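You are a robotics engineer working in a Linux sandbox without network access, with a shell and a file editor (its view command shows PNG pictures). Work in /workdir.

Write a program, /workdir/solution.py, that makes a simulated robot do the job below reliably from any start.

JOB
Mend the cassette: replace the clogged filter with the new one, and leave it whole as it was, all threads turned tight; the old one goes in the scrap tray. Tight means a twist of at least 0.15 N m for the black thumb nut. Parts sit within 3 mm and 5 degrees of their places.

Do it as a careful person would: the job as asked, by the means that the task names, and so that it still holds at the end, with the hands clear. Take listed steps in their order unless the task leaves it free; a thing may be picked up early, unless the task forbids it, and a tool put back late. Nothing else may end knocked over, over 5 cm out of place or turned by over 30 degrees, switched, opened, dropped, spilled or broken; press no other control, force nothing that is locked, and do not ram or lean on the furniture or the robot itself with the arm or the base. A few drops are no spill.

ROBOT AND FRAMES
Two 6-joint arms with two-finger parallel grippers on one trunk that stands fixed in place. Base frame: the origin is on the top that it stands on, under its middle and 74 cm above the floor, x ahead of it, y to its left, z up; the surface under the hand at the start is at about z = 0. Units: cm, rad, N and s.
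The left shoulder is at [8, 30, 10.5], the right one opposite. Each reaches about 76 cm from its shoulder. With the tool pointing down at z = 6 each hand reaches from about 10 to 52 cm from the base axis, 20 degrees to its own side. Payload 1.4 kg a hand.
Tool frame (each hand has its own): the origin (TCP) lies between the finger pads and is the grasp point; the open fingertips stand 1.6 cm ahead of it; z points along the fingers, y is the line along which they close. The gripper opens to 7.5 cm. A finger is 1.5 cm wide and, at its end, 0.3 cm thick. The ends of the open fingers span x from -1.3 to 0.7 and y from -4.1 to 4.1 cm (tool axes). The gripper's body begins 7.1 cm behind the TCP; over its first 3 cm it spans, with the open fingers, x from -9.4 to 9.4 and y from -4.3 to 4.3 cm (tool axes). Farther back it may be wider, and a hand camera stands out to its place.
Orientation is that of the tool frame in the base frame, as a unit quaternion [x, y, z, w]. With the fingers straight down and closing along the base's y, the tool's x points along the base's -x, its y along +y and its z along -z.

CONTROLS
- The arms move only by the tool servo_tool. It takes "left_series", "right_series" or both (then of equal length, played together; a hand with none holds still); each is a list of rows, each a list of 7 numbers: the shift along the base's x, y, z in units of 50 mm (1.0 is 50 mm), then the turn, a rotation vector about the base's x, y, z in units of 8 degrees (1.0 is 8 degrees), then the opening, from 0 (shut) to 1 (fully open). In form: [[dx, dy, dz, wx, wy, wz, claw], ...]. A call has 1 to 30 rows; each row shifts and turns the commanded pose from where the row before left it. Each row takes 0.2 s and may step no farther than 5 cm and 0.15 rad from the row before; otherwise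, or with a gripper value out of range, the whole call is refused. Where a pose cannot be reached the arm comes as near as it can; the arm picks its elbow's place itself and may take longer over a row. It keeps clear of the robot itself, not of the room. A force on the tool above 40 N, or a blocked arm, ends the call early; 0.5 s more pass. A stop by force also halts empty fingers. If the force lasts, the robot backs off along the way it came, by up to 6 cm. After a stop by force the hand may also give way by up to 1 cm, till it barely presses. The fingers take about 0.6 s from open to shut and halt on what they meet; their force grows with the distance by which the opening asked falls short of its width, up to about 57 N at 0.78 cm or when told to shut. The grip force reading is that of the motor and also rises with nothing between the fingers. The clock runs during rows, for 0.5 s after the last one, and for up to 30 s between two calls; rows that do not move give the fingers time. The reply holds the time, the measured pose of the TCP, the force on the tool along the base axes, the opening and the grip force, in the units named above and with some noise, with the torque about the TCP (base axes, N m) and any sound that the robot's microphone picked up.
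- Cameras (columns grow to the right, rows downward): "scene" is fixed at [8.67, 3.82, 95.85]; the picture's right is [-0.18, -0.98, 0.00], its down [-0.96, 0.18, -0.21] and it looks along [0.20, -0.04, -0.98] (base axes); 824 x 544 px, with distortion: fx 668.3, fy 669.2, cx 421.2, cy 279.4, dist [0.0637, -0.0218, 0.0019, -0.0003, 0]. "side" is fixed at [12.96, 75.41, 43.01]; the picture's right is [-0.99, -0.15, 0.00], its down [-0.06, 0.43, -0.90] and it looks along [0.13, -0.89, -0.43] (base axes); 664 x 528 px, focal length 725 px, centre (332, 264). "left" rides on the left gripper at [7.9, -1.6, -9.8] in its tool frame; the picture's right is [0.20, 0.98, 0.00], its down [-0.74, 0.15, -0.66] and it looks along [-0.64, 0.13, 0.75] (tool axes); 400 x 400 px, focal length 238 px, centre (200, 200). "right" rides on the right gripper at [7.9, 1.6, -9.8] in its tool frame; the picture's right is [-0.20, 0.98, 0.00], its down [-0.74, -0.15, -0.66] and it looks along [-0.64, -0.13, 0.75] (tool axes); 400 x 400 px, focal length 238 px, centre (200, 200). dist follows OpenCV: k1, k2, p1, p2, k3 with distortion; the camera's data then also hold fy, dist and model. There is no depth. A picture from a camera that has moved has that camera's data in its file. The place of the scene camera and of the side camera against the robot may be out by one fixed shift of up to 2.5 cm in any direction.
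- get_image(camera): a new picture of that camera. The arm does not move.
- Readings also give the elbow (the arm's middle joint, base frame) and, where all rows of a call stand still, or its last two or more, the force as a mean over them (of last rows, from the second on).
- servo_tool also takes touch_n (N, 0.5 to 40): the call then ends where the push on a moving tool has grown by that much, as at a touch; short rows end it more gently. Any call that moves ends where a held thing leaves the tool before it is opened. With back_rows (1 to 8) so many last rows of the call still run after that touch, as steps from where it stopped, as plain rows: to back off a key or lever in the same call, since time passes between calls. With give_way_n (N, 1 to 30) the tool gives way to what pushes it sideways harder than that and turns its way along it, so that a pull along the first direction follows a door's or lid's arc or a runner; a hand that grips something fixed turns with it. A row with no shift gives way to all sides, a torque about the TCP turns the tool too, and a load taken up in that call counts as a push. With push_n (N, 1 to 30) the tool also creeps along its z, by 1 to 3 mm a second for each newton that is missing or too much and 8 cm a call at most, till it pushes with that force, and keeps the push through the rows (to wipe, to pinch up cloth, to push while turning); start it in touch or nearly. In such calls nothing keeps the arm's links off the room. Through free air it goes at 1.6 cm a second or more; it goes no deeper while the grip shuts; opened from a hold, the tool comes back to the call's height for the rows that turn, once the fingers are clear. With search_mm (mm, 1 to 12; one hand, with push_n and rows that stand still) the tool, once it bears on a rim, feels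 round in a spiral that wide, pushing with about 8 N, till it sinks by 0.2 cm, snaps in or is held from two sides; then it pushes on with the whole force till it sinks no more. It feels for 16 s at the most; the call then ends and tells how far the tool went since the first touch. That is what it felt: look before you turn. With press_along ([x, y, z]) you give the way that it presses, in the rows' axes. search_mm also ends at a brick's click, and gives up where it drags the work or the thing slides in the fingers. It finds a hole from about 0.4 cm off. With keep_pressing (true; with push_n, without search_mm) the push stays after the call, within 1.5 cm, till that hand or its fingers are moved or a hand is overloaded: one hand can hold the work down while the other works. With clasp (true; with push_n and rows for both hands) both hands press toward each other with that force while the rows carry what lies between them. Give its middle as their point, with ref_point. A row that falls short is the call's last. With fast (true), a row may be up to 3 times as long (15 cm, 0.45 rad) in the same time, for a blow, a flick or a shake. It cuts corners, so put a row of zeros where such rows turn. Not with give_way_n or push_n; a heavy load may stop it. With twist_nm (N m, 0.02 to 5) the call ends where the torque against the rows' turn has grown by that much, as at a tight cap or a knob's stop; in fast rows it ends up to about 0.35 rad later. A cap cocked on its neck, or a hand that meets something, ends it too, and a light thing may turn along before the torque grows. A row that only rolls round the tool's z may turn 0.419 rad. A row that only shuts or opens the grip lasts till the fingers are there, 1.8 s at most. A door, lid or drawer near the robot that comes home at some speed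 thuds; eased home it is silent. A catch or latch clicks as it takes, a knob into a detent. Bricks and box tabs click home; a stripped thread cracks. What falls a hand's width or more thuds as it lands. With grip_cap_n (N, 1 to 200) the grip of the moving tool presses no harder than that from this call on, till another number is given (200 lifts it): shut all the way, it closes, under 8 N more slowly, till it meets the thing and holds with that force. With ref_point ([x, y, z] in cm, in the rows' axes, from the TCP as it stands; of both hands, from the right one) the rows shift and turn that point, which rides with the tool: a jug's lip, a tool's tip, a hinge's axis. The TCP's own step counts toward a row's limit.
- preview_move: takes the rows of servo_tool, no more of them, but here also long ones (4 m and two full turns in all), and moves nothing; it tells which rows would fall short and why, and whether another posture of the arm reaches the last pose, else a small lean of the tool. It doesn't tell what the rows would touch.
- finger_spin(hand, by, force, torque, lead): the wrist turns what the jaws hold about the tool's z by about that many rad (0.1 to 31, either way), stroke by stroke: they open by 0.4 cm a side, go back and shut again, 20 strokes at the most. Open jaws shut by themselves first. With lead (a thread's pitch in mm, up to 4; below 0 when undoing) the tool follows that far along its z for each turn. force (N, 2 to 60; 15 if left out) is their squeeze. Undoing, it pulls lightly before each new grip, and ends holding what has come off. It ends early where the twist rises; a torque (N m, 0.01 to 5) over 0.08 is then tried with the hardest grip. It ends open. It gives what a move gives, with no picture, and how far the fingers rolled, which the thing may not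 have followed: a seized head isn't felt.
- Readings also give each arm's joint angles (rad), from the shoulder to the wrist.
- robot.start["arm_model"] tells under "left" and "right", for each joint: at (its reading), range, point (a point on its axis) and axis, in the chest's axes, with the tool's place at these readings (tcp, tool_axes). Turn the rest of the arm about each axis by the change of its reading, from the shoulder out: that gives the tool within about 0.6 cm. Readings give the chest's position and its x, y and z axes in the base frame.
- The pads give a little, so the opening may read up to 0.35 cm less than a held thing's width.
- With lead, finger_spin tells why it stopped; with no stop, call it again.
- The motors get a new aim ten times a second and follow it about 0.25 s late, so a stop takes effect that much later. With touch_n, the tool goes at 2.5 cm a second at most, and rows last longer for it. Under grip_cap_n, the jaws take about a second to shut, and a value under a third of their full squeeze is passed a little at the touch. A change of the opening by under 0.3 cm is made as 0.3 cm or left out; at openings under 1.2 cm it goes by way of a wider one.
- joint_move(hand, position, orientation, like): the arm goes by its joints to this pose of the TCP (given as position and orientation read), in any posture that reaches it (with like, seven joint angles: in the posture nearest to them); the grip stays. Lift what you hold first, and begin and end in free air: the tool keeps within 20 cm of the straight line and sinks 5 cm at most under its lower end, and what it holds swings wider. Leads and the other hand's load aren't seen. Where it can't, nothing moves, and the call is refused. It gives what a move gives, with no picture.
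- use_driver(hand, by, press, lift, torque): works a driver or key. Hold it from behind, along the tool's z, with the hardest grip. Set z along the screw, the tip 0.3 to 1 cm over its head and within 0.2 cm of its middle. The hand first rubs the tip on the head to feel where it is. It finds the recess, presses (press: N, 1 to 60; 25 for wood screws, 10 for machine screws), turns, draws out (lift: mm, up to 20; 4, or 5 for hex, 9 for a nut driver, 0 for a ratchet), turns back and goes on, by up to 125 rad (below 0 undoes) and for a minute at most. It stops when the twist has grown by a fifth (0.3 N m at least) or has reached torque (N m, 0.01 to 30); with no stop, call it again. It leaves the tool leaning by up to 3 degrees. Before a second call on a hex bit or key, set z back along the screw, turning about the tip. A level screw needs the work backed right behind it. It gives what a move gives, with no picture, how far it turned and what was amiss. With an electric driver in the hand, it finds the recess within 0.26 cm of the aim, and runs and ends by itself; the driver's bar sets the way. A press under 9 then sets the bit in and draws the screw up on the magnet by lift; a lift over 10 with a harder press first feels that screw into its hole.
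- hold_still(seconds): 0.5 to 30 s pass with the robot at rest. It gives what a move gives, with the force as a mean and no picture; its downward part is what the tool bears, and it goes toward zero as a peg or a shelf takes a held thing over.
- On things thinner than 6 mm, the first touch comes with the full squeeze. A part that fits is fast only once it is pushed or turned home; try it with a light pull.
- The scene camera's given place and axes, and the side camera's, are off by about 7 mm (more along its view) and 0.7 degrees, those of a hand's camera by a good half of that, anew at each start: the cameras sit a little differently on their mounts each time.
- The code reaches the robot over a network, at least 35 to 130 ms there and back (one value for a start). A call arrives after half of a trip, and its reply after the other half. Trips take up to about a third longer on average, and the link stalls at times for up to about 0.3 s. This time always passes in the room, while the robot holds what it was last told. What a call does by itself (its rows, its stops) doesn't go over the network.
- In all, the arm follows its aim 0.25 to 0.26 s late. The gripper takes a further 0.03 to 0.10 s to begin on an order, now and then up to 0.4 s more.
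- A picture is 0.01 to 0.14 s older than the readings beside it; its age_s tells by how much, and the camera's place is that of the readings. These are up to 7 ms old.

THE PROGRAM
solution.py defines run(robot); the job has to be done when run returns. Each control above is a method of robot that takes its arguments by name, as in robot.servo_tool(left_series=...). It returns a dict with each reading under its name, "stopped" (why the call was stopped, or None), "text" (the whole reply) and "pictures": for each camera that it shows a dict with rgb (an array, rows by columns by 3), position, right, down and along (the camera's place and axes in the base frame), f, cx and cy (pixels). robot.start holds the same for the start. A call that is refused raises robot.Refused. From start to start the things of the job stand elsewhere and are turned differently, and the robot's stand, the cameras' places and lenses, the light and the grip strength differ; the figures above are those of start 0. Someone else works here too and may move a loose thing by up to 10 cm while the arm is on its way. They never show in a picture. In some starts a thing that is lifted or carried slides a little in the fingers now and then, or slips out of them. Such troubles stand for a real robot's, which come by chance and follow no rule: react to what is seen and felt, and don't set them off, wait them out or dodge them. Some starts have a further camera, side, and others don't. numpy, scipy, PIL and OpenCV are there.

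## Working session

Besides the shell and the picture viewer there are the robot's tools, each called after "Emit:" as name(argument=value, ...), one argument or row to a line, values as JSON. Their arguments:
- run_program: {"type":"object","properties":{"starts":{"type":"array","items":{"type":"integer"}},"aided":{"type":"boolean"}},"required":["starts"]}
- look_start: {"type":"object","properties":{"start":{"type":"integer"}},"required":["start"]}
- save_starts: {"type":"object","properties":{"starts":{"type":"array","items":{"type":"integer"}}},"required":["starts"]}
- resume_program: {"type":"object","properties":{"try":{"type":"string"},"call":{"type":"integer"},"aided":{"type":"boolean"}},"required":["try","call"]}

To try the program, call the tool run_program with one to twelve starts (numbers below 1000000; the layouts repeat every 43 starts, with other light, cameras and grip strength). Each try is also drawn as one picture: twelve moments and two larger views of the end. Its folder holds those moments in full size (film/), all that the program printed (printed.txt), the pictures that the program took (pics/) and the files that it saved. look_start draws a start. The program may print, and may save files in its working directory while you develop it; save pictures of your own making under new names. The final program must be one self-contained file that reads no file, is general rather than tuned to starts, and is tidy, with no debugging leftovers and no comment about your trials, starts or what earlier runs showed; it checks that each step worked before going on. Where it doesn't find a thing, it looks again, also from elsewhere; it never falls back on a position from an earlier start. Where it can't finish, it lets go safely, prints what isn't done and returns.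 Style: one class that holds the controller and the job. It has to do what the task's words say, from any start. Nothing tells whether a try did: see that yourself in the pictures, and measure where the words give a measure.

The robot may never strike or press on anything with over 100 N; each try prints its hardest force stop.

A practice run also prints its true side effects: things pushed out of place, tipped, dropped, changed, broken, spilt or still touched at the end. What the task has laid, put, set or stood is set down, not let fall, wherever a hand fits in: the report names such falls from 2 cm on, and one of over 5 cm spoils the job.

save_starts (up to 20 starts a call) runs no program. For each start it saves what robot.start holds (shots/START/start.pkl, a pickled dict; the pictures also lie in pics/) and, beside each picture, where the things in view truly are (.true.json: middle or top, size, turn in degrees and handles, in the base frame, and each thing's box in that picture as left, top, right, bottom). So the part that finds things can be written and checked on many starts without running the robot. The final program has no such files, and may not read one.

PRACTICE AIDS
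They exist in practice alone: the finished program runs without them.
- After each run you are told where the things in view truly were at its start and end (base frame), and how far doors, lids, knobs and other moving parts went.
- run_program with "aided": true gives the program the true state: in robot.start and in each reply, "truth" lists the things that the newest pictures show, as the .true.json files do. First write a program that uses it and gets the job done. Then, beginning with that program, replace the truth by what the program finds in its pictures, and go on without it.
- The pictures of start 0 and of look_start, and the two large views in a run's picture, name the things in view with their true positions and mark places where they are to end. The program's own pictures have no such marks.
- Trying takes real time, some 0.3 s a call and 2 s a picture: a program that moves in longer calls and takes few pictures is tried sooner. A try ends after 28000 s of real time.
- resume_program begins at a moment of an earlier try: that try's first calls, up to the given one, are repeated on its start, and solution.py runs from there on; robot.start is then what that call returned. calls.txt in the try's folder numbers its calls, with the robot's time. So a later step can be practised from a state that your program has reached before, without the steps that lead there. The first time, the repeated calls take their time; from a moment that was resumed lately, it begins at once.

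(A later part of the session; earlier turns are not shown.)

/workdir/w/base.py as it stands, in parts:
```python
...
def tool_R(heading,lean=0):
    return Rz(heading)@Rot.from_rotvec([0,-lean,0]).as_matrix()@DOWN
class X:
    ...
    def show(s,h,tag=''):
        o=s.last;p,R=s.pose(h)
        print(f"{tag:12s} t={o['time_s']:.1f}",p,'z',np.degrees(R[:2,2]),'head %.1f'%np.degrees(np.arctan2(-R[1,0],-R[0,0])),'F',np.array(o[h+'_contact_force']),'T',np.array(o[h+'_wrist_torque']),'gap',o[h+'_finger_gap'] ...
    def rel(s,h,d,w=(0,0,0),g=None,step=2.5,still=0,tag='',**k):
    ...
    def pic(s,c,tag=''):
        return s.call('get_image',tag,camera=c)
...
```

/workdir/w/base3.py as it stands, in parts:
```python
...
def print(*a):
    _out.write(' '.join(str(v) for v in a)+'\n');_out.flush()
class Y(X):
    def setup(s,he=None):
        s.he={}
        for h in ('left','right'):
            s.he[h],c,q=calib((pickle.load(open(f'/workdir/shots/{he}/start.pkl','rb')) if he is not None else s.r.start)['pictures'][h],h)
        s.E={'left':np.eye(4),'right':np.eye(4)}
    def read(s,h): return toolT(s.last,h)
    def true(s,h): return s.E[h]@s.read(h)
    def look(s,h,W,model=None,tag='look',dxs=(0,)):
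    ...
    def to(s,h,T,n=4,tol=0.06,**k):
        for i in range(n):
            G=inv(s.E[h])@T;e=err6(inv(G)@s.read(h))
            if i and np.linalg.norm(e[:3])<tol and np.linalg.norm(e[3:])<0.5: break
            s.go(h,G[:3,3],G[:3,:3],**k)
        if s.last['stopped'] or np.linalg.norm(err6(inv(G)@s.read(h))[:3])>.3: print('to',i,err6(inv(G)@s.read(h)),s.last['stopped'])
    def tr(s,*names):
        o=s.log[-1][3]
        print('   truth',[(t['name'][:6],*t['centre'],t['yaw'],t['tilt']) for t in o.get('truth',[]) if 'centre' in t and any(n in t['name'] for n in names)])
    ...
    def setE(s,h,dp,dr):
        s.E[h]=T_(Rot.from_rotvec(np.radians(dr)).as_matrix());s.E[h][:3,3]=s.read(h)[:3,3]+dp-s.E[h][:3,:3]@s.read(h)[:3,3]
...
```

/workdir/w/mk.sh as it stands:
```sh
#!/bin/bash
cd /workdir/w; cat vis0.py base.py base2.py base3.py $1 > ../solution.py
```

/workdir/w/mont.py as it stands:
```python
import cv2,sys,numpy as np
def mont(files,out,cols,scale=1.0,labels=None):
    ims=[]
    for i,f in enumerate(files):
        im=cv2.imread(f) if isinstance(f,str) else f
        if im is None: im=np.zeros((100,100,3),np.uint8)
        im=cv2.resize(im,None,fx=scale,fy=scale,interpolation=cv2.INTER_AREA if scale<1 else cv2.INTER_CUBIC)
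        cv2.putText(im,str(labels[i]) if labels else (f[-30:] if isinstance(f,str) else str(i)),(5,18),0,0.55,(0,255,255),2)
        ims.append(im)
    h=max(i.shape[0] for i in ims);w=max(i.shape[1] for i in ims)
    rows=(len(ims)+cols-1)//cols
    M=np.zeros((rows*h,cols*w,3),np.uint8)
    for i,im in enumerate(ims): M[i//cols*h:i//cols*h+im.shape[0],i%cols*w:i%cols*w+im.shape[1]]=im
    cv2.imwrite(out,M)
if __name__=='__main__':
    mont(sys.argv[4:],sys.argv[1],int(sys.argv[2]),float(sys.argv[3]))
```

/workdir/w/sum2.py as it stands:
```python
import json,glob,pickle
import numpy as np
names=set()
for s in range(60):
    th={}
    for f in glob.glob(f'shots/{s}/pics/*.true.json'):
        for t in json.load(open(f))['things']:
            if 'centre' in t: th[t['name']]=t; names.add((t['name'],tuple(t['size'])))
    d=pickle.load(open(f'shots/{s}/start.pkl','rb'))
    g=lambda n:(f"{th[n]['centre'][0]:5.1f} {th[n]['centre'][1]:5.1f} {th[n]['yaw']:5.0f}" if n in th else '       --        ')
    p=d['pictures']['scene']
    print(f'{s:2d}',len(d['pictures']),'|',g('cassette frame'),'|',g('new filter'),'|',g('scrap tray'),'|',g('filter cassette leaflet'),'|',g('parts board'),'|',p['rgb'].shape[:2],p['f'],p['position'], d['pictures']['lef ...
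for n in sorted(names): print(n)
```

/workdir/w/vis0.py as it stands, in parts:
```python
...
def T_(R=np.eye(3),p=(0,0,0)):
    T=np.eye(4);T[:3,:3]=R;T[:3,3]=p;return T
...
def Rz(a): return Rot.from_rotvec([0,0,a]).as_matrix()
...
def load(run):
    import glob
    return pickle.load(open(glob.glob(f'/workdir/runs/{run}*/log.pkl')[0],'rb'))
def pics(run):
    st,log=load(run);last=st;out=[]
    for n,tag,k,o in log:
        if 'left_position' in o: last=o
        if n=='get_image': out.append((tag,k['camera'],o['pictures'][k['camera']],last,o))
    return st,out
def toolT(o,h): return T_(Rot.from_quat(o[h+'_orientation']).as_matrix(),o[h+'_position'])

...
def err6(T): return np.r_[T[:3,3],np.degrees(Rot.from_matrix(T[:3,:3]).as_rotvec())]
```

```bash
cd /workdir; python3 w/sum2.py | head -43 | cut -c1-150; python3 - <<'E'
import json,glob
best=[]
for s in range(60):
    for f in glob.glob(f'shots/{s}/pics/*.true.json'):
        for t in json.load(open(f))['things']:
            if t['name']=='filter cassette leaflet' and 'box' in t:
                b=t['box']; best.append(((b[2]-b[0])*(b[3]-b[1]),f,b))
for b in sorted(best)[::-1][:12]: print(b)
E
```

```text
 0 4 |  27.4   0.0  -112 |  32.1  24.4  -151 |  33.5 -22.3   -94 |  60.8   6.0   -92 |  27.9  49.2   -90 | (544, 824) 668.3 [ 8.67  3.82 95.85] 237.7 
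 1 4 |  36.0   4.9  -161 |  29.4  18.8   -21 |  32.8 -24.4   -28 |        --         |  32.9  39.2   -90 | (544, 824) 666.0 [ -3.21 -15.9   92.91] 237
 2 4 |  22.7  -4.9   -82 |  40.8  18.0   -45 |  26.6 -28.1  -109 |        --         |  32.9  44.2   -90 | (544, 824) 620.7 [ 1.22 -0.65 93.66] 237.7 
 3 4 |  26.8  -4.4  -156 |  27.4  19.7   -53 |  25.2 -25.1   -56 |        --         |  32.9  44.2   -90 | (544, 824) 567.5 [ 6.33 -7.45 97.06] 237.7 
 4 4 |  35.0   2.2  -126 |  14.9   7.2  -150 |  24.7 -27.8   -87 |        --         |  27.9  44.2   -90 | (544, 824) 607.3 [-4.98 -6.24 94.38] 237.7 
 5 4 |  18.9  -1.2   -51 |  20.4  20.5  -151 |  38.5   5.1    -8 |  63.0   3.8   -99 |  32.9  44.2   -90 | (544, 824) 635.3 [ 4.95 -9.93 95.32] 237.7 
 6 4 |  38.9   3.1   -76 |  20.1  20.8   -12 |  27.6 -25.8   -97 |        --         |  32.9  44.2   -90 | (544, 824) 509.8 [15.58 -5.88 97.4 ] 237.7 
 7 4 |  41.6  -1.2  -117 |  20.1  -1.0   172 |  36.2 -29.6  -129 |        --         |  32.9  34.2   -90 | (544, 824) 470.5 [ 30.06 -11.28 103.05] 237
 8 4 |  39.7   3.9  -109 |  20.7  -6.4   -13 |  33.1 -25.4   -81 |        --         |  32.9  44.2   -90 | (544, 824) 597.6 [ 9.060e+00 -7.000e-02  9.
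 9 4 |  23.7  -1.2  -132 |  28.9  18.7   -24 |  24.2 -27.1   -72 |  56.5  -5.2   -90 |  27.9  44.2   -90 | (544, 824) 648.5 [ 1.43  3.46 96.94] 237.7 
10 4 |  32.7  -0.1   -62 |  18.4   7.3   -98 |  30.0 -18.7   -89 |  56.1  14.6   -89 |  27.9  49.2   -90 | (544, 824) 670.6 [-1.1   8.44 97.61] 237.7 
11 4 |  23.8  -1.3   -77 |  31.4  19.2     2 |  28.2 -27.5   -91 |        --         |  32.9  44.2   -90 | (544, 824) 732.7 [-14.53   5.19 126.41] 237
12 4 |  16.0   1.9   -51 |  20.3  21.5   171 |  24.7 -20.2   -63 |  56.3   9.2  -102 |  27.9  49.2   -90 | (544, 824) 732.7 [-23.87  10.53 126.38] 237
13 4 |  35.6   4.2   -81 |  14.9  11.4   111 |  36.5 -20.7  -106 |        --         |  32.9  49.2   -90 | (544, 824) 560.0 [13.9  20.1  98.58] 237.7 
14 4 |  28.7   0.7  -147 |  34.5  20.7    13 |  31.5 -18.0   -73 |        --         |  32.9  49.2   -90 | (544, 824) 627.3 [ 2.06 12.2  92.76] 237.7 
15 4 |  30.3 -11.8   -21 |  21.6  21.3    14 |  28.5 -32.6   -83 |        --         |  27.9  39.2   -90 | (544, 824) 732.7 [ 19.46 111.88  39.17] 237
16 4 |  15.5   4.8   -99 |  33.4   2.0   -90 |  23.4 -20.0   -83 |  56.6  -0.7  -105 |  27.9  44.2   -90 | (544, 824) 644.0 [ 3.49 23.16 91.27] 237.7 
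17 4 |  19.3  -5.8   -97 |  31.1  16.4    43 |  37.2 -13.4    89 |        --         |  32.9  39.2   -90 | (544, 824) 589.2 [-1.95  2.93 94.35] 237.7 
18 4 |  27.7  -1.0   -69 |  15.8  23.7   -85 |  28.5 -20.7   -94 |  54.0   8.1   -89 |  22.9  44.2   -90 | (544, 824) 604.3 [19.91 -8.21 97.64] 237.7 
19 4 |  42.1 -11.9   -68 |  17.5  11.2   -55 |        --         |        --         |  32.9  34.2   -90 | (544, 824) 732.7 [-22.16   7.69 125.34] 237
20 4 |  19.0  -6.4  -103 |  30.6  16.5   171 |  28.7 -31.7  -120 |        --         |  27.9  39.2   -90 | (544, 824) 678.9 [  6.36   3.25 100.88] 237
21 4 |  23.6  14.6   -45 |  27.7  31.5   -17 |  28.9 -10.1   -89 |  58.3   5.6   -81 |  32.9  49.2   -90 | (544, 824) 635.8 [11.71 -8.3  94.53] 237.7 
22 4 |  31.6  -6.1   -17 |  38.2  11.6   -54 |  25.8 -26.0   -56 |        --         |  32.9  44.2   -90 | (544, 824) 690.5 [13.96  3.01 95.83] 237.7 
23 4 |  27.7 -28.3   -85 |  13.2 -10.9   146 |        --         |  61.8 -27.6   -94 |  32.9  47.8   -90 | (544, 824) 732.7 [ 38.02  15.6  108.46] 237
24 4 |  35.5  11.0   -88 |  19.6   8.1  -158 |  31.8 -14.4    90 |        --         |  32.9  44.2   -90 | (544, 824) 463.3 [14.85 -2.36 95.74] 237.7 
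25 4 |  30.2  -5.8   -15 |  19.7  19.9   123 |  40.2 -27.0   -73 |        --         |  32.9  44.2   -90 | (544, 824) 732.7 [ 37.44 115.88  41.53] 237
26 4 |  40.3   3.8   -62 |  26.8  15.7    91 |        --         |        --         |  32.9  44.2   -90 | (544, 824) 530.1 [ 7.77 10.49 98.95] 237.7 
27 4 |  39.5  -5.4  -126 |  19.5  18.8   114 |  31.2 -28.0  -111 |        --         |  32.9  44.2   -90 | (544, 824) 486.5 [13.9   3.11 99.3 ] 237.7 
28 4 |  18.7  -1.2   -35 |  25.3  22.8    16 |  25.2 -21.3  -100 |  53.4   3.1   -91 |  22.9  49.2   -90 | (544, 824) 601.8 [ 2.6  -8.35 94.26] 237.7 
29 4 |  36.9   7.0  -153 |  41.4  24.7   164 |  30.2 -23.9   -97 |        --         |  32.9  44.2   -90 | (544, 824) 663.7 [ 5.14  9.66 91.77] 237.7 
30 4 |  27.9  -5.9  -139 |  24.7  11.2   -24 |  35.8 -26.5   -69 |        --         |  32.9  44.2   -90 | (544, 824) 655.5 [ 3.89  8.34 99.28] 237.7 
31 4 |  26.7   5.0   -40 |  24.5  25.6   -35 |  28.2 -19.3    55 |        --         |  32.9  44.2   -90 | (544, 824) 552.1 [-6.39 10.57 90.99] 237.7 
32 4 |  23.9  -5.0  -126 |  34.1  17.9   178 |  34.8 -24.5   -86 |        --         |  32.9  44.2   -90 | (544, 824) 707.5 [ 1.3   7.68 98.44] 237.7 
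33 4 |  29.3  -1.6   -97 |  27.1  22.7    14 |  29.8 -24.7  -112 |        --         |  27.9  39.2   -90 | (544, 824) 549.7 [ 31.29 -11.02  98.71] 237
34 4 |  37.7   5.6  -101 |  19.9   8.9    73 |  25.7 -20.2   -59 |  60.2  -7.0  -101 |  32.9  44.2   -90 | (544, 824) 519.6 [12.95 -0.54 94.91] 237.7 
35 4 |  28.6  -0.4  -145 |  13.9  13.1     2 |  25.7 -28.2  -107 |        --         |  32.9  34.2   -90 | (544, 824) 561.4 [-8.1  -0.75 94.45] 237.7 
36 4 |  37.1  -6.4  -149 |  37.4  23.0   130 |  26.6 -26.7   -89 |        --         |  32.9  44.2   -90 | (544, 824) 641.0 [11.61  9.46 96.95] 237.7 
37 4 |  28.3  -4.8  -108 |  24.8  18.7     6 |  36.7 -28.2   -77 |        --         |  32.9  34.2   -90 | (544, 824) 683.4 [-2.15  4.33 98.7 ] 237.7 
38 4 |  17.9   1.9   -77 |  37.1   4.0   143 |  37.5 -14.2    72 |        --         |  32.9  44.2   -90 | (544, 824) 539.6 [-1.73  8.73 92.72] 237.7 
39 4 |  33.4  -8.6   -77 |  16.7  13.1   -22 |  40.6 -35.7   -64 |        --         |  32.9  34.2   -90 | (544, 824) 667.8 [ -6.99   8.46 103.1 ] 237
40 4 |  33.0  -4.5   -63 |  23.8  16.9   161 |  31.7 -27.9   -88 |  58.4  13.4  -100 |  32.9  44.2   -90 | (544, 824) 650.6 [ 38.69   5.97 100.81] 237
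41 4 |  39.1  -5.3  -127 |  17.0   5.0  -132 |  29.3 -26.5  -100 |        --         |  32.9  44.2   -90 | (544, 824) 732.7 [ -4.   148.5   47.31] 237
42 4 |  21.8  -7.9   -38 |  28.6  17.0   -89 |  28.0 -25.1   -91 |        --         |  27.9  39.2   -90 | (544, 824) 711.7 [-4.49  3.54 92.09] 237.7 
(113082, 'shots/45/pics/000_scene.true.json', [-10, -5, 391, 277])
(104880, 'shots/16/pics/000_scene.true.json', [47, -5, 415, 280])
(104176, 'shots/21/pics/000_scene.true.json', [433, -5, 816, 267])
(102752, 'shots/5/pics/000_scene.true.json', [451, -5, 789, 299])
(89080, 'shots/18/pics/000_scene.true.json', [499, -5, 761, 335])
(86178, 'shots/10/pics/000_side.true.json', [0, 131, 318, 402])
(80964, 'shots/53/pics/000_scene.true.json', [396, -3, 742, 231])
(79950, 'shots/23/pics/000_scene.true.json', [16, 240, 262, 565])
(78302, 'shots/28/pics/000_scene.true.json', [362, -3, 691, 235])
(77896, 'shots/10/pics/000_scene.true.json', [60, -4, 424, 210])
(71064, 'shots/23/pics/000_right.true.json', [71, 184, 400, 400])
(70716, 'shots/9/pics/000_scene.true.json', [155, -3, 487, 210])Exception ignored on flushing sys.stdout:
BrokenPipeError: [Errno 32] Broken pipe
```

```bash
cd /workdir; python3 - <<'E'
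import pickle,cv2,sys
sys.path.insert(0,'w')
from mont import mont
L=[]
for s,c,b in [(23,'scene',(0,230,280,544)),(5,'scene',(440,0,800,310)),(45,'scene',(0,0,400,290)),(10,'side',(0,120,330,410))]:
    im=pickle.load(open(f'shots/{s}/start.pkl','rb'))['pictures'][c]['rgb'][...,::-1]
    L.append(im[b[1]:b[3],b[0]:b[2]].copy())
mont(L,'w/a.png',2,2.0)
E
```

```text
(no output)
```

View /workdir/w/a.png

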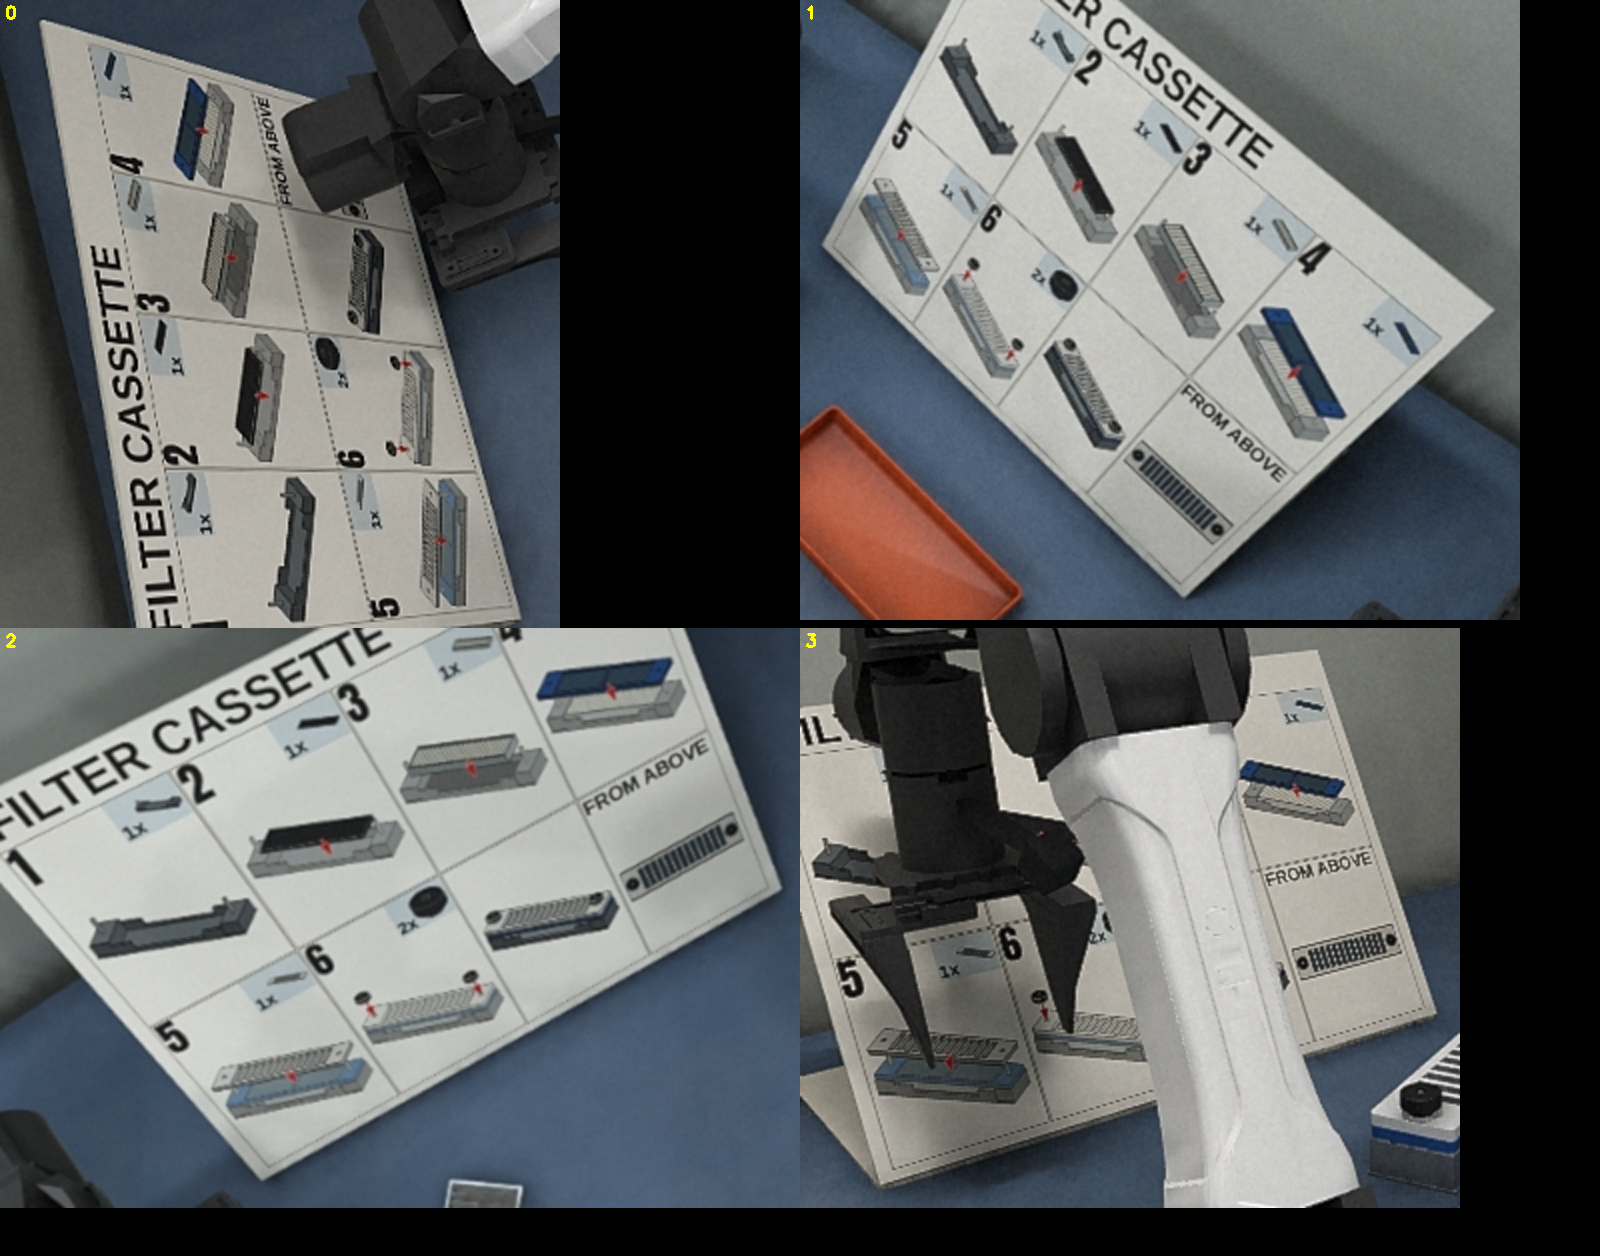

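```bash
cd /workdir/w; cat > e9.py <<'E'
def exp(x):
    x.setup(0);h='right'
    W=T_(Rz(np.radians(-88)),(25.6,-3.6,0))
    x.setE(h,[.41,-.51,-.18],[-2.44,-1.01,-2.28])
    x.setE('left',[0,.4,-.2],[.8,1.1,0])
    at=lambda a,b,z,hd=0:W@T_(tool_R(np.radians(hd)),(a,b,z))
    x.show(h);x.look(h,W)
    x.to(h,at(0,0,11,180),3,g=1);x.look(h,W);x.show(h)
    x.to(h,at(0,0,7,180),3,g=1);x.look(h,W)
    x.to(h,at(0,0,4.3,180),3,g=1);x.look(h,W)
    x.to(h,at(0,0,4.3,180),3,g=1);x.look(h,W)
    x.rel(h,(0,0,0),g=0,grip_cap_n=20,still=2);x.show(h);x.look(h,W);x.tr('grille','screen','filter','frame')
    x.to('left',T_(tool_R(np.radians(-80)),(22,8,13)),2,g=1)
    for i in range(4):
        x.rel(h,(0,0,1),step=.3);x.show(h);x.pic(h);x.tr('grille','screen','filter','frame');x.pic('left')
    x.rel(h,(0,0,3));x.show(h);x.pic(h);x.pic('left');x.pic('side');x.tr('grille','screen','filter','frame')
E
./mk.sh e9.py
```

```text
(no output)
```

Emit:
resume_program(
  try="011_start0",
  call=218,
  aided=true,
)

```text
start 0: the program ran to its end; ended at 339 s after 37 calls; force stops 0; side effects: fc screen is still touched; fc grille is still touched; picture: runs/012_start0/film.png
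truly, at the start (base frame, cm): cassette frame middle [27.4, 0.0, 2.8], turned -112.0 degrees; carbon pad middle [27.4, 0.0, 0.7], turned -112.0 degrees; new filter middle [32.1, 24.4, 0.8], turned -151.0 degrees; dust screen middle [27.4, 0.0, 3.1], turned -112.0 degrees; grille middle [27.4, 0.0, 3.9], turned -112.0 degrees; black thumb nut middle [31.2, 9.3, 5.0], turned -112.0 degrees; black thumb nut middle [23.5, -9.2, 5.0], turned -112.0 degrees; clogged filter middle [27.4, 0.0, 1.9], turned -112.0 degrees; scrap tray top [33.5, -22.3, 0.4], turned -94.0 degrees; scrap tray middle [33.5, -22.3, 1.4], turned -94.0 degrees; battery lid middle [33.7, 44.2, 1.7], turned -90.0 degrees; parts board middle [27.9, 49.2, 0.8], turned -90.0 degrees; circuit board middle [30.9, 54.3, 2.1], turned -92.0 degrees; filter cassette leaflet middle [60.8, 6.0, 13.3], turned -92.0 degrees; key mat middle [21.1, 54.4, 1.2], turned -90.0 degrees; remote control leaflet middle [53.3, 66.0, 13.3], turned -90.0 degrees
truly, at the end (base frame, cm): cassette frame middle [25.7, -3.5, 2.8], turned -88.0 degrees; new filter middle [32.1, 24.4, 0.8], turned -151.0 degrees; dust screen middle [25.9, -3.2, 9.6], turned -88.0 degrees; grille middle [25.9, -3.2, 10.4], turned -88.0 degrees; black thumb nut middle [22.1, 15.8, 0.7], turned 139.0 degrees; black thumb nut middle [20.1, -24.3, 0.7], turned 121.0 degrees; clogged filter middle [25.7, -3.5, 1.9], turned -88.0 degrees; scrap tray top [33.6, -22.6, 0.4], turned -92.0 degrees; scrap tray middle [33.6, -22.6, 1.4], turned -92.0 degrees; black battery middle [26.9, 42.0, 1.5], turned -90.0 degrees; battery lid middle [33.7, 44.2, 1.7], turned -90.0 degrees; black battery middle [26.9, 46.4, 1.5], turned -90.0 degrees; parts board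 middle [27.9, 49.2, 0.8], turned -90.0 degrees; filter cassette leaflet middle [60.8, 6.0, 13.3], turned -92.0 degrees; circuit board middle [30.9, 54.3, 2.1], turned -92.0 degrees; key mat middle [21.1, 54.4, 1.2], turned -90.0 degrees
```

```bash
cd /workdir; cat runs/012*/dbg.txt; ls runs/012*/pics; python3 - <<'E'
import sys;sys.path.insert(0,'w')
from vis0 import *
from mont import mont
st,P=pics('012')
L=[p[2]['rgb'][...,::-1].copy() for p in P]
mont([L[i] for i in (2,5,6,7,10,11,14,15)],'w/a.png',4,1.0)
E
```

```text
             t=312.0 [25.32 -3.   12.04] z [-2.13  1.63] head 4.8 F [3.8 4.9 2.1] T [-0.04  0.03  0.03] gap 7.5 0.1 None ['right']
look 314 314 0.15 dp [ 0.17 -0.35 -0.19] [-2.07 -1.62 -2.45] in W [-0.25 -0.1  11.85] [ 0.37 -0.5 ]
look 291 293 0.14 dp [ 0.1  -0.55  0.01] [-1.86 -1.77 -2.89] in W [ 0.11 -0.23 11.2 ] [-0.47 -0.1 ]
             t=317.3 [25.28 -3.17 11.19] z [-1.96  2.27] head 94.5 F [2.3 2.7 1.1] T [ 0.02  0.01 -0.04] gap 7.5 0.0 None []
look 290 291 0.16 dp [ 0.12 -0.53  0.06] [-1.71 -1.89 -2.83] in W [-0.11 -0.28  6.91] [ 0.21 -0.02]
look 282 285 0.19 dp [ 0.05 -0.46  0.06] [-1.94 -1.63 -2.5 ] in W [-0.19 -0.07  4.14] [ 0.26 -0.29]
look 285 290 0.19 dp [ 0.05 -0.45 -0.01] [-1.86 -1.69 -2.56] in W [0.04 0.1  4.15] [-0.06  0.04]
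             t=328.1 [25.69 -3.2   4.25] z [-1.61  1.97] head 94.3 F [-0.8  0.6 -0.2] T [ 0.03  0.01 -0.02] gap 5.58 17.8 None []
look 280 284 0.21 dp [-0.09 -0.44 -0.01] [-1.91 -1.75 -2.43] in W [ 0.04 -0.    4.24] [-0.08  0.18]
   truth [('casset', 25.7, -3.6, 2.8, -88.0, 0), ('new fi', 32.1, 24.4, 0.8, -151.0, 0), ('dust s', 25.7, -3.5, 3.1, -88.0, 0), ('grille', 25.7, -3.5, 3.9, -88.0, 0), ('clogge', 25.6, -3.6, 1.9, -88.0, 0), ('filter', 60.8, 6.0, 13.3, -92.0, 0)]
to 1 [ 10.9    6.65   0.77  -0.19  -0.26 -45.2 ] None
             t=332.4 [25.73 -3.14  5.06] z [-1.53  1.89] head 94.2 F [ 3.6  5.5 -2.4] T [0.08 0.09 0.08] gap 5.58 17.8 None []
   truth [('casset', 25.7, -3.5, 2.8, -88.0, 0), ('new fi', 32.1, 24.4, 0.8, -151.0, 0), ('dust s', 25.7, -3.5, 3.9, -88.0, 0), ('grille', 25.8, -3.5, 4.7, -88.0, 0), ('clogge', 25.6, -3.6, 1.9, -88.0, 0), ('filter', 60.8, 6.0, 13.3, -92.0, 0)]
             t=334.0 [25.72 -3.06  6.07] z [-1.69  1.88] head 94.3 F [ 2.2  4.1 -2.3] T [-0.02  0.01  0.05] gap 5.58 17.8 None []
   truth [('casset', 25.7, -3.5, 2.8, -88.0, 0), ('new fi', 32.1, 24.4, 0.8, -151.0, 0), ('dust s', 25.8, -3.4, 4.9, -88.0, 0), ('grille', 25.8, -3.5, 5.7, -88.0, 0), ('clogge', 25.6, -3.5, 1.9, -88.0, 0), ('filter', 60.8, 6.0, 13.3, -92.0, 0)]
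             t=335.6 [25.71 -3.08  6.93] z [-1.77  1.8 ] head 94.3 F [-0.9 -0.8 -3.7] T [ 0.1  -0.03  0.08] gap 5.58 17.2 None []
   truth [('casset', 25.7, -3.5, 2.8, -88.0, 0), ('new fi', 32.1, 24.4, 0.8, -151.0, 0), ('dust s', 25.8, -3.4, 5.8, -88.0, 0), ('grille', 25.8, -3.4, 6.6, -88.0, 0), ('clogge', 25.7, -3.5, 1.9, -88.0, 0), ('filter', 60.8, 6.0, 13.3, -92.0, 0)]
             t=337.2 [25.88 -2.88  7.94] z [-1.38  2.22] head 94.3 F [-0.9 -0.8 -2.1] T [0.05 0.   0.  ] gap 5.58 18.3 None []
   truth [('casset', 25.7, -3.5, 2.8, -88.0, 0), ('new fi', 32.1, 24.4, 0.8, -151.0, 0), ('dust s', 25.9, -3.2, 6.8, -88.0, 0), ('grille', 25.9, -3.2, 7.6, -88.0, 0), ('clogge', 25.7, -3.5, 1.9, -88.0, 0), ('filter', 60.8, 6.0, 13.3, -92.0, 0)]
             t=338.5 [25.81 -2.92 10.79] z [-1.61  1.97] head 94.3 F [ 1.  -1.3 -4.9] T [ 0.1  -0.01  0.07] gap 5.58 17.3 None []
   truth [('casset', 25.7, -3.5, 2.8, -88.0, 0), ('new fi', 32.1, 24.4, 0.8, -151.0, 0), ('dust s', 25.9, -3.2, 9.6, -88.0, 0), ('grille', 25.9, -3.2, 10.4, -88.0, 0), ('clogge', 25.7, -3.5, 1.9, -88.0, 0), ('filter', 60.8, 6.0, 13.3, -92.0, 0)]
259_right.json
259_right.png
260_right.json
260_right.png
264_right.json
264_right.png
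268_right.json
268_right.png
272_right.json
272_right.png
277_right.json
277_right.png
279_right.json
279_right.png
283_right.json
283_right.png
284_left.json
284_left.png
286_right.json
286_right.png
287_left.json
287_left.png
289_right.json
289_right.png
290_left.json
290_left.png
292_right.json
292_right.png
293_left.json
293_left.png
295_right.json
295_right.png
296_left.json
296_left.png
297_side.json
297_side.png
```

View /workdir/w/a.png

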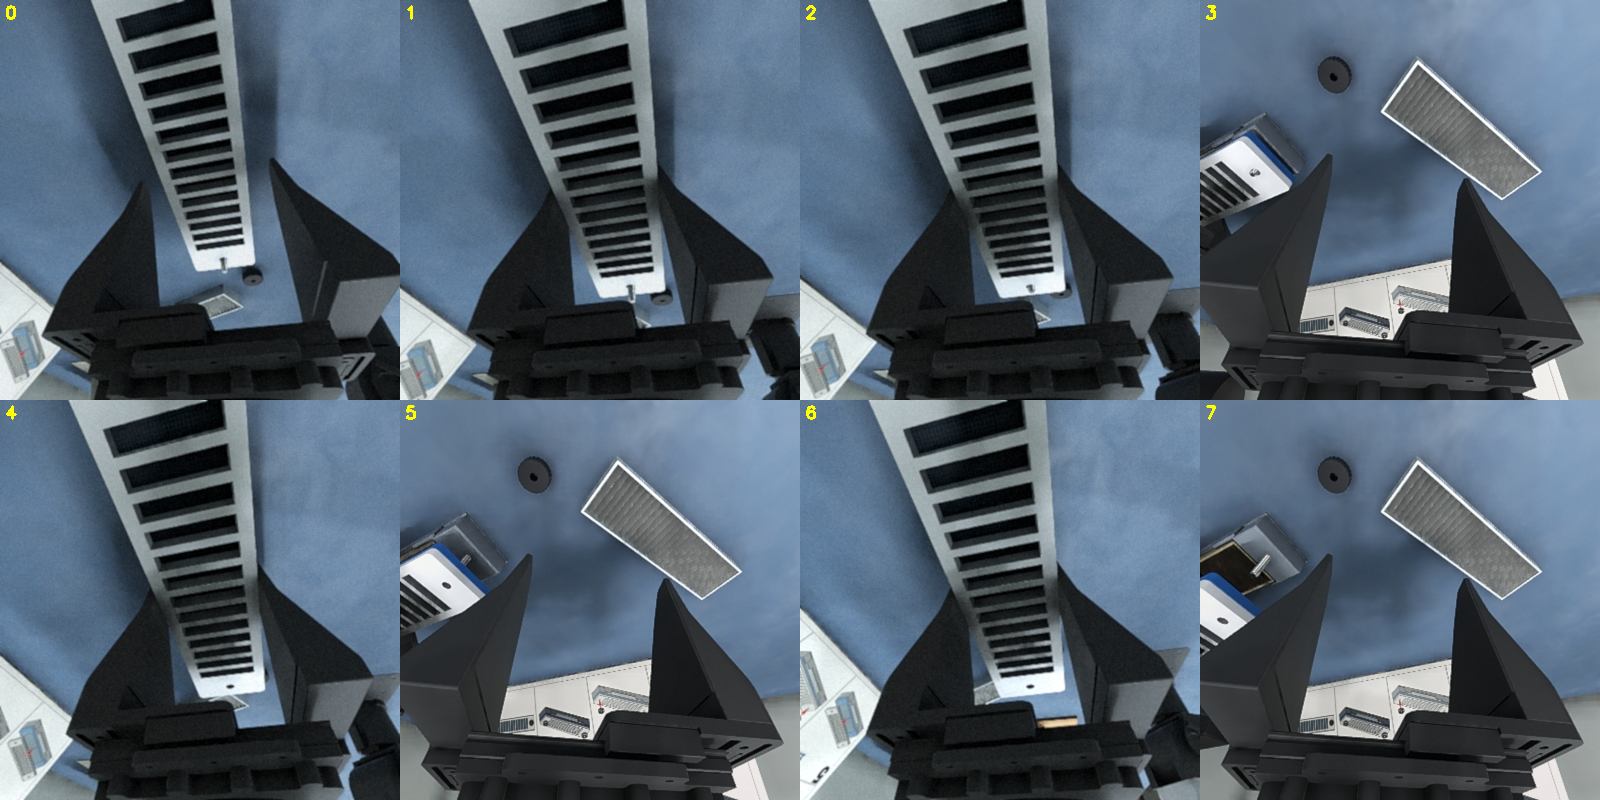

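```bash
cd /workdir; python3 - <<'E'
import sys;sys.path.insert(0,'w')
from vis0 import *
from mont import mont
st,P=pics('012')
L=[p[2]['rgb'][...,::-1].copy() for p in P]
s=L[16]
mont([cv2.resize(L[i][100:240,0:140],None,fx=4,fy=4,interpolation=cv2.INTER_CUBIC) for i in (7,9,11,15)]+[cv2.resize(s[150:430,180:460],None,fx=2,fy=2,interpolation=cv2.INTER_CUBIC)],'w/a.png',3,1.0)
E
```

```text
(no output)
```

View /workdir/w/a.png

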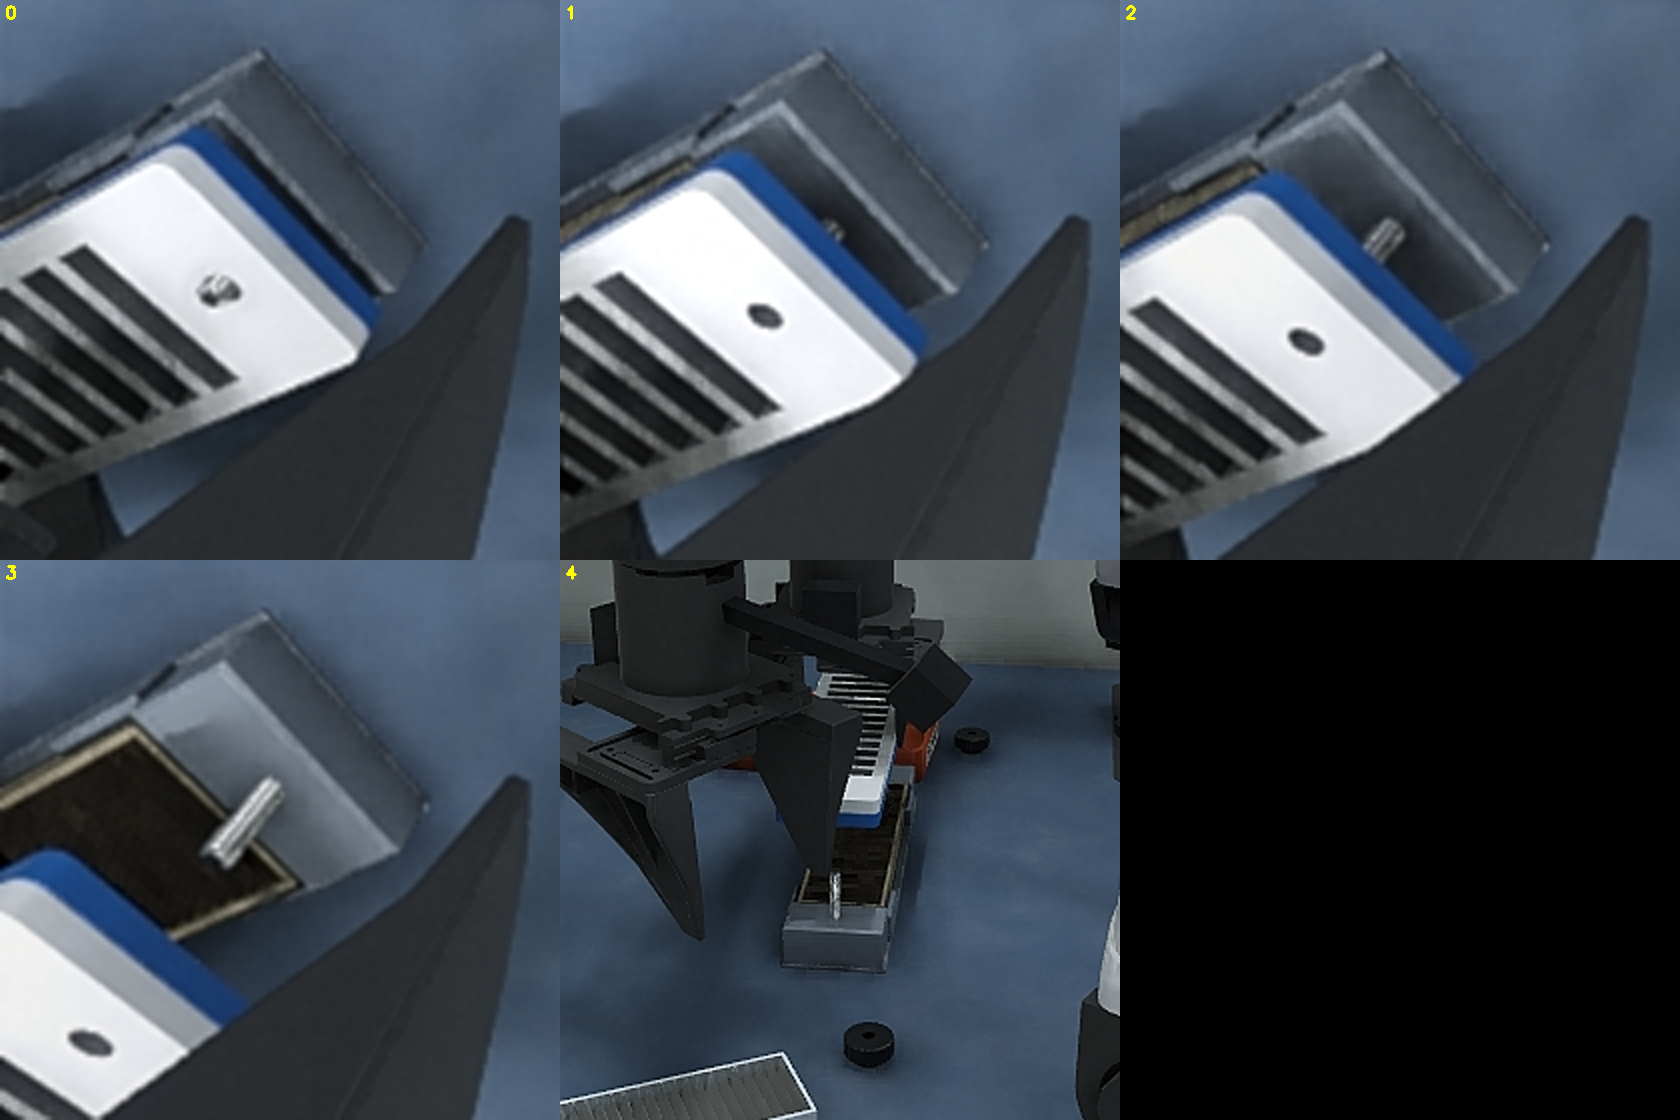

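```bash
cd /workdir/w; cat > e10.py <<'E'
def exp(x):
    x.setup(0);h='right';x.open[h]=0
    R=Rot.from_quat([0,0,0,1]).as_matrix()
    st,log=load('012')
    G=[toolT(o,h) for n,t,k,o in log if n=='servo_tool' and k.get('grip_cap_n')==20][0]
    def zt(z,dx=0,dy=0): 
        T=G.copy();T[:3,3]+=[dx,dy,z];return T
    def tr():
        x.pic('left');o=x.log[-1][3];t={t['name']:t for t in o['truth'] if 'centre' in t}
        f=t['cassette frame'];g=t['grille']
        print('    frame',f['centre'],f['yaw'],f['tilt'],'grille',g['centre'],g['yaw'],g['tilt'],'d',np.array(g['centre'])-f['centre'])
    for dx,dy in [(0,0),(.15,0),(0,.15),(-.25,0),(0,-.3),(.4,0)]:
        print('offset',dx,dy)
        x.to(h,zt(4.5,dx,dy),2);x.to(h,zt(3.3,dx,dy),5,tol=.04);print('   ',err6(G)[:3]*0+x.read(h)[:3,3]-G[:3,3]);tr()
        for i in range(3):
            x.rel(h,(0,0,-.4),step=.2);print('   ',x.read(h)[:3,3]-G[:3,3],x.last[h+'_contact_force'],x.last['stopped'])
        tr()
        x.rel(h,(0,0,2),step=.5)
E
./mk.sh e10.py; tail -3 ../runs/012*/calls.txt
```

```text
253 338.6 s get_image
254 338.7 s get_image
255 338.8 s get_image
```

Emit:
resume_program(
  try="012_start0",
  call=297,
  aided=true,
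)

```text
refused: call: 1 to 255 in that try
```

Emit:
resume_program(
  try="012_start0",
  call=255,
  aided=true,
)

```text
start 0: the program ran to its end; ended at 400 s after 76 calls; force stops 0; side effects: fc screen is still touched; fc grille is still touched; picture: runs/013_start0/film.png
truly, at the start (base frame, cm): cassette frame middle [27.4, 0.0, 2.8], turned -112.0 degrees; carbon pad middle [27.4, 0.0, 0.7], turned -112.0 degrees; new filter middle [32.1, 24.4, 0.8], turned -151.0 degrees; dust screen middle [27.4, 0.0, 3.1], turned -112.0 degrees; grille middle [27.4, 0.0, 3.9], turned -112.0 degrees; black thumb nut middle [31.2, 9.3, 5.0], turned -112.0 degrees; black thumb nut middle [23.5, -9.2, 5.0], turned -112.0 degrees; clogged filter middle [27.4, 0.0, 1.9], turned -112.0 degrees; scrap tray top [33.5, -22.3, 0.4], turned -94.0 degrees; scrap tray middle [33.5, -22.3, 1.4], turned -94.0 degrees; battery lid middle [33.7, 44.2, 1.7], turned -90.0 degrees; parts board middle [27.9, 49.2, 0.8], turned -90.0 degrees; circuit board middle [30.9, 54.3, 2.1], turned -92.0 degrees; filter cassette leaflet middle [60.8, 6.0, 13.3], turned -92.0 degrees; key mat middle [21.1, 54.4, 1.2], turned -90.0 degrees; remote control leaflet middle [53.3, 66.0, 13.3], turned -90.0 degrees
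truly, at the end (base frame, cm): cassette frame middle [25.7, -3.5, 2.8], turned -88.0 degrees; new filter middle [32.1, 24.4, 0.8], turned -151.0 degrees; dust screen middle [26.2, -3.4, 6.9], turned -88.0 degrees; grille middle [26.2, -3.5, 7.7], turned -88.0 degrees; black thumb nut middle [22.1, 15.8, 0.7], turned 139.0 degrees; black thumb nut middle [20.1, -24.3, 0.7], turned 121.0 degrees; clogged filter middle [25.6, -3.5, 1.9], turned -88.0 degrees; scrap tray top [33.6, -22.6, 0.4], turned -92.0 degrees; scrap tray middle [33.6, -22.6, 1.4], turned -92.0 degrees; black battery middle [26.9, 42.0, 1.5], turned -90.0 degrees; battery lid middle [33.7, 44.2, 1.7], turned -90.0 degrees; black battery middle [26.9, 46.4, 1.5], turned -90.0 degrees; parts board middle [27.9, 49.2, 0.8], turned -90.0 degrees; filter cassette leaflet middle [60.8, 6.0, 13.3], turned -92.0 degrees; circuit board middle [30.9, 54.3, 2.1], turned -92.0 degrees; key mat middle [21.1, 54.4, 1.2], turned -90.0 degrees
```

```bash
cd /workdir; cat runs/013*/dbg.txt
```

```text
offset 0 0
to 1 [-0.02 -0.05 -0.3   0.34 -0.48  0.15] None
    [0.01 0.02 3.27]
    frame [25.7, -3.5, 2.8] -88.0 0 grille [25.7, -3.6, 7.2] -88.0 0 d [ 0.  -0.1  4.4]
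    [-0.07  0.03  2.84] [1.9, 3.6, 1.8] None
    [0.   0.11 2.49] [-0.3, 1.1, 1.2] None
    [0.08 0.03 2.06] [-1.0, 0.0, -1.2] None
    frame [25.7, -3.5, 2.8] -88.0 0 grille [25.8, -3.5, 6.0] -88.0 0 d [0.1 0.  3.2]
offset 0.15 0
    [ 0.11 -0.12  3.23]
    frame [25.7, -3.5, 2.8] -88.0 0 grille [25.8, -3.7, 7.1] -88.0 0 d [ 0.1 -0.2  4.3]
    [ 0.16 -0.02  3.19] [1.5, 2.2, -0.8] None
    [0.18 0.2  3.06] [0.3, 0.9, 0.6] None
    [0.19 0.12 2.89] [0.5, 0.5, 2.1] None
    frame [25.7, -3.5, 2.8] -88.0 0 grille [25.9, -3.5, 6.8] -88.0 0 d [0.2 0.  4. ]
offset 0 0.15
    [-0.01  0.17  3.37]
    frame [25.7, -3.5, 2.8] -88.0 0 grille [25.8, -3.5, 7.3] -88.0 0 d [0.1 0.  4.5]
    [-0.13  0.01  2.96] [-2.0, -6.4, -1.4] None
    [-0.09  0.04  2.68] [0.3, 0.8, 2.0] None
    [-0.09  0.03  2.24] [0.2, 0.4, 1.3] None
    frame [25.7, -3.5, 2.8] -88.0 0 grille [25.7, -3.6, 6.2] -88.0 0 d [ 0.  -0.1  3.4]
offset -0.25 0
    [-0.26 -0.06  3.3 ]
    frame [25.7, -3.5, 2.8] -88.0 0 grille [25.5, -3.7, 7.3] -88.0 0 d [-0.2 -0.2  4.5]
    [-0.29 -0.06  3.29] [-0.5, -1.7, -0.4] None
    [-0.11  0.15  3.13] [1.1, 1.8, 3.8] None
    [-0.19  0.11  2.8 ] [0.2, -0.4, 2.1] None
    frame [25.7, -3.5, 2.8] -88.0 0 grille [25.6, -3.5, 6.8] -88.0 0 d [-0.1  0.   4. ]
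offset 0 -0.3
    [ 0.04 -0.23  3.36]
    frame [25.7, -3.5, 2.8] -88.0 0 grille [25.8, -3.8, 7.3] -88.0 0 d [ 0.1 -0.3  4.5]
    [-0.03 -0.11  3.32] [-1.5, -3.7, -2.1] None
    [ 0.08 -0.1   3.15] [1.7, 2.2, 2.2] None
    [ 0.05 -0.19  2.84] [-0.3, 0.3, -0.4] None
    frame [25.7, -3.5, 2.8] -88.0 0 grille [25.8, -3.8, 6.8] -88.0 0 d [ 0.1 -0.3  4. ]
offset 0.4 0
    [0.45 0.05 3.23]
    frame [25.7, -3.5, 2.8] -88.0 0 grille [26.2, -3.5, 7.2] -88.0 0 d [0.5 0.  4.4]
    [0.54 0.18 3.2 ] [-3.3, -4.5, -2.6] None
    [0.59 0.26 3.02] [1.3, 1.7, 1.9] None
    [0.58 0.21 2.84] [0.2, 1.2, 0.9] None
    frame [25.7, -3.5, 2.8] -88.0 0 grille [26.3, -3.3, 6.8] -88.0 0 d [0.6 0.2 4. ]
```

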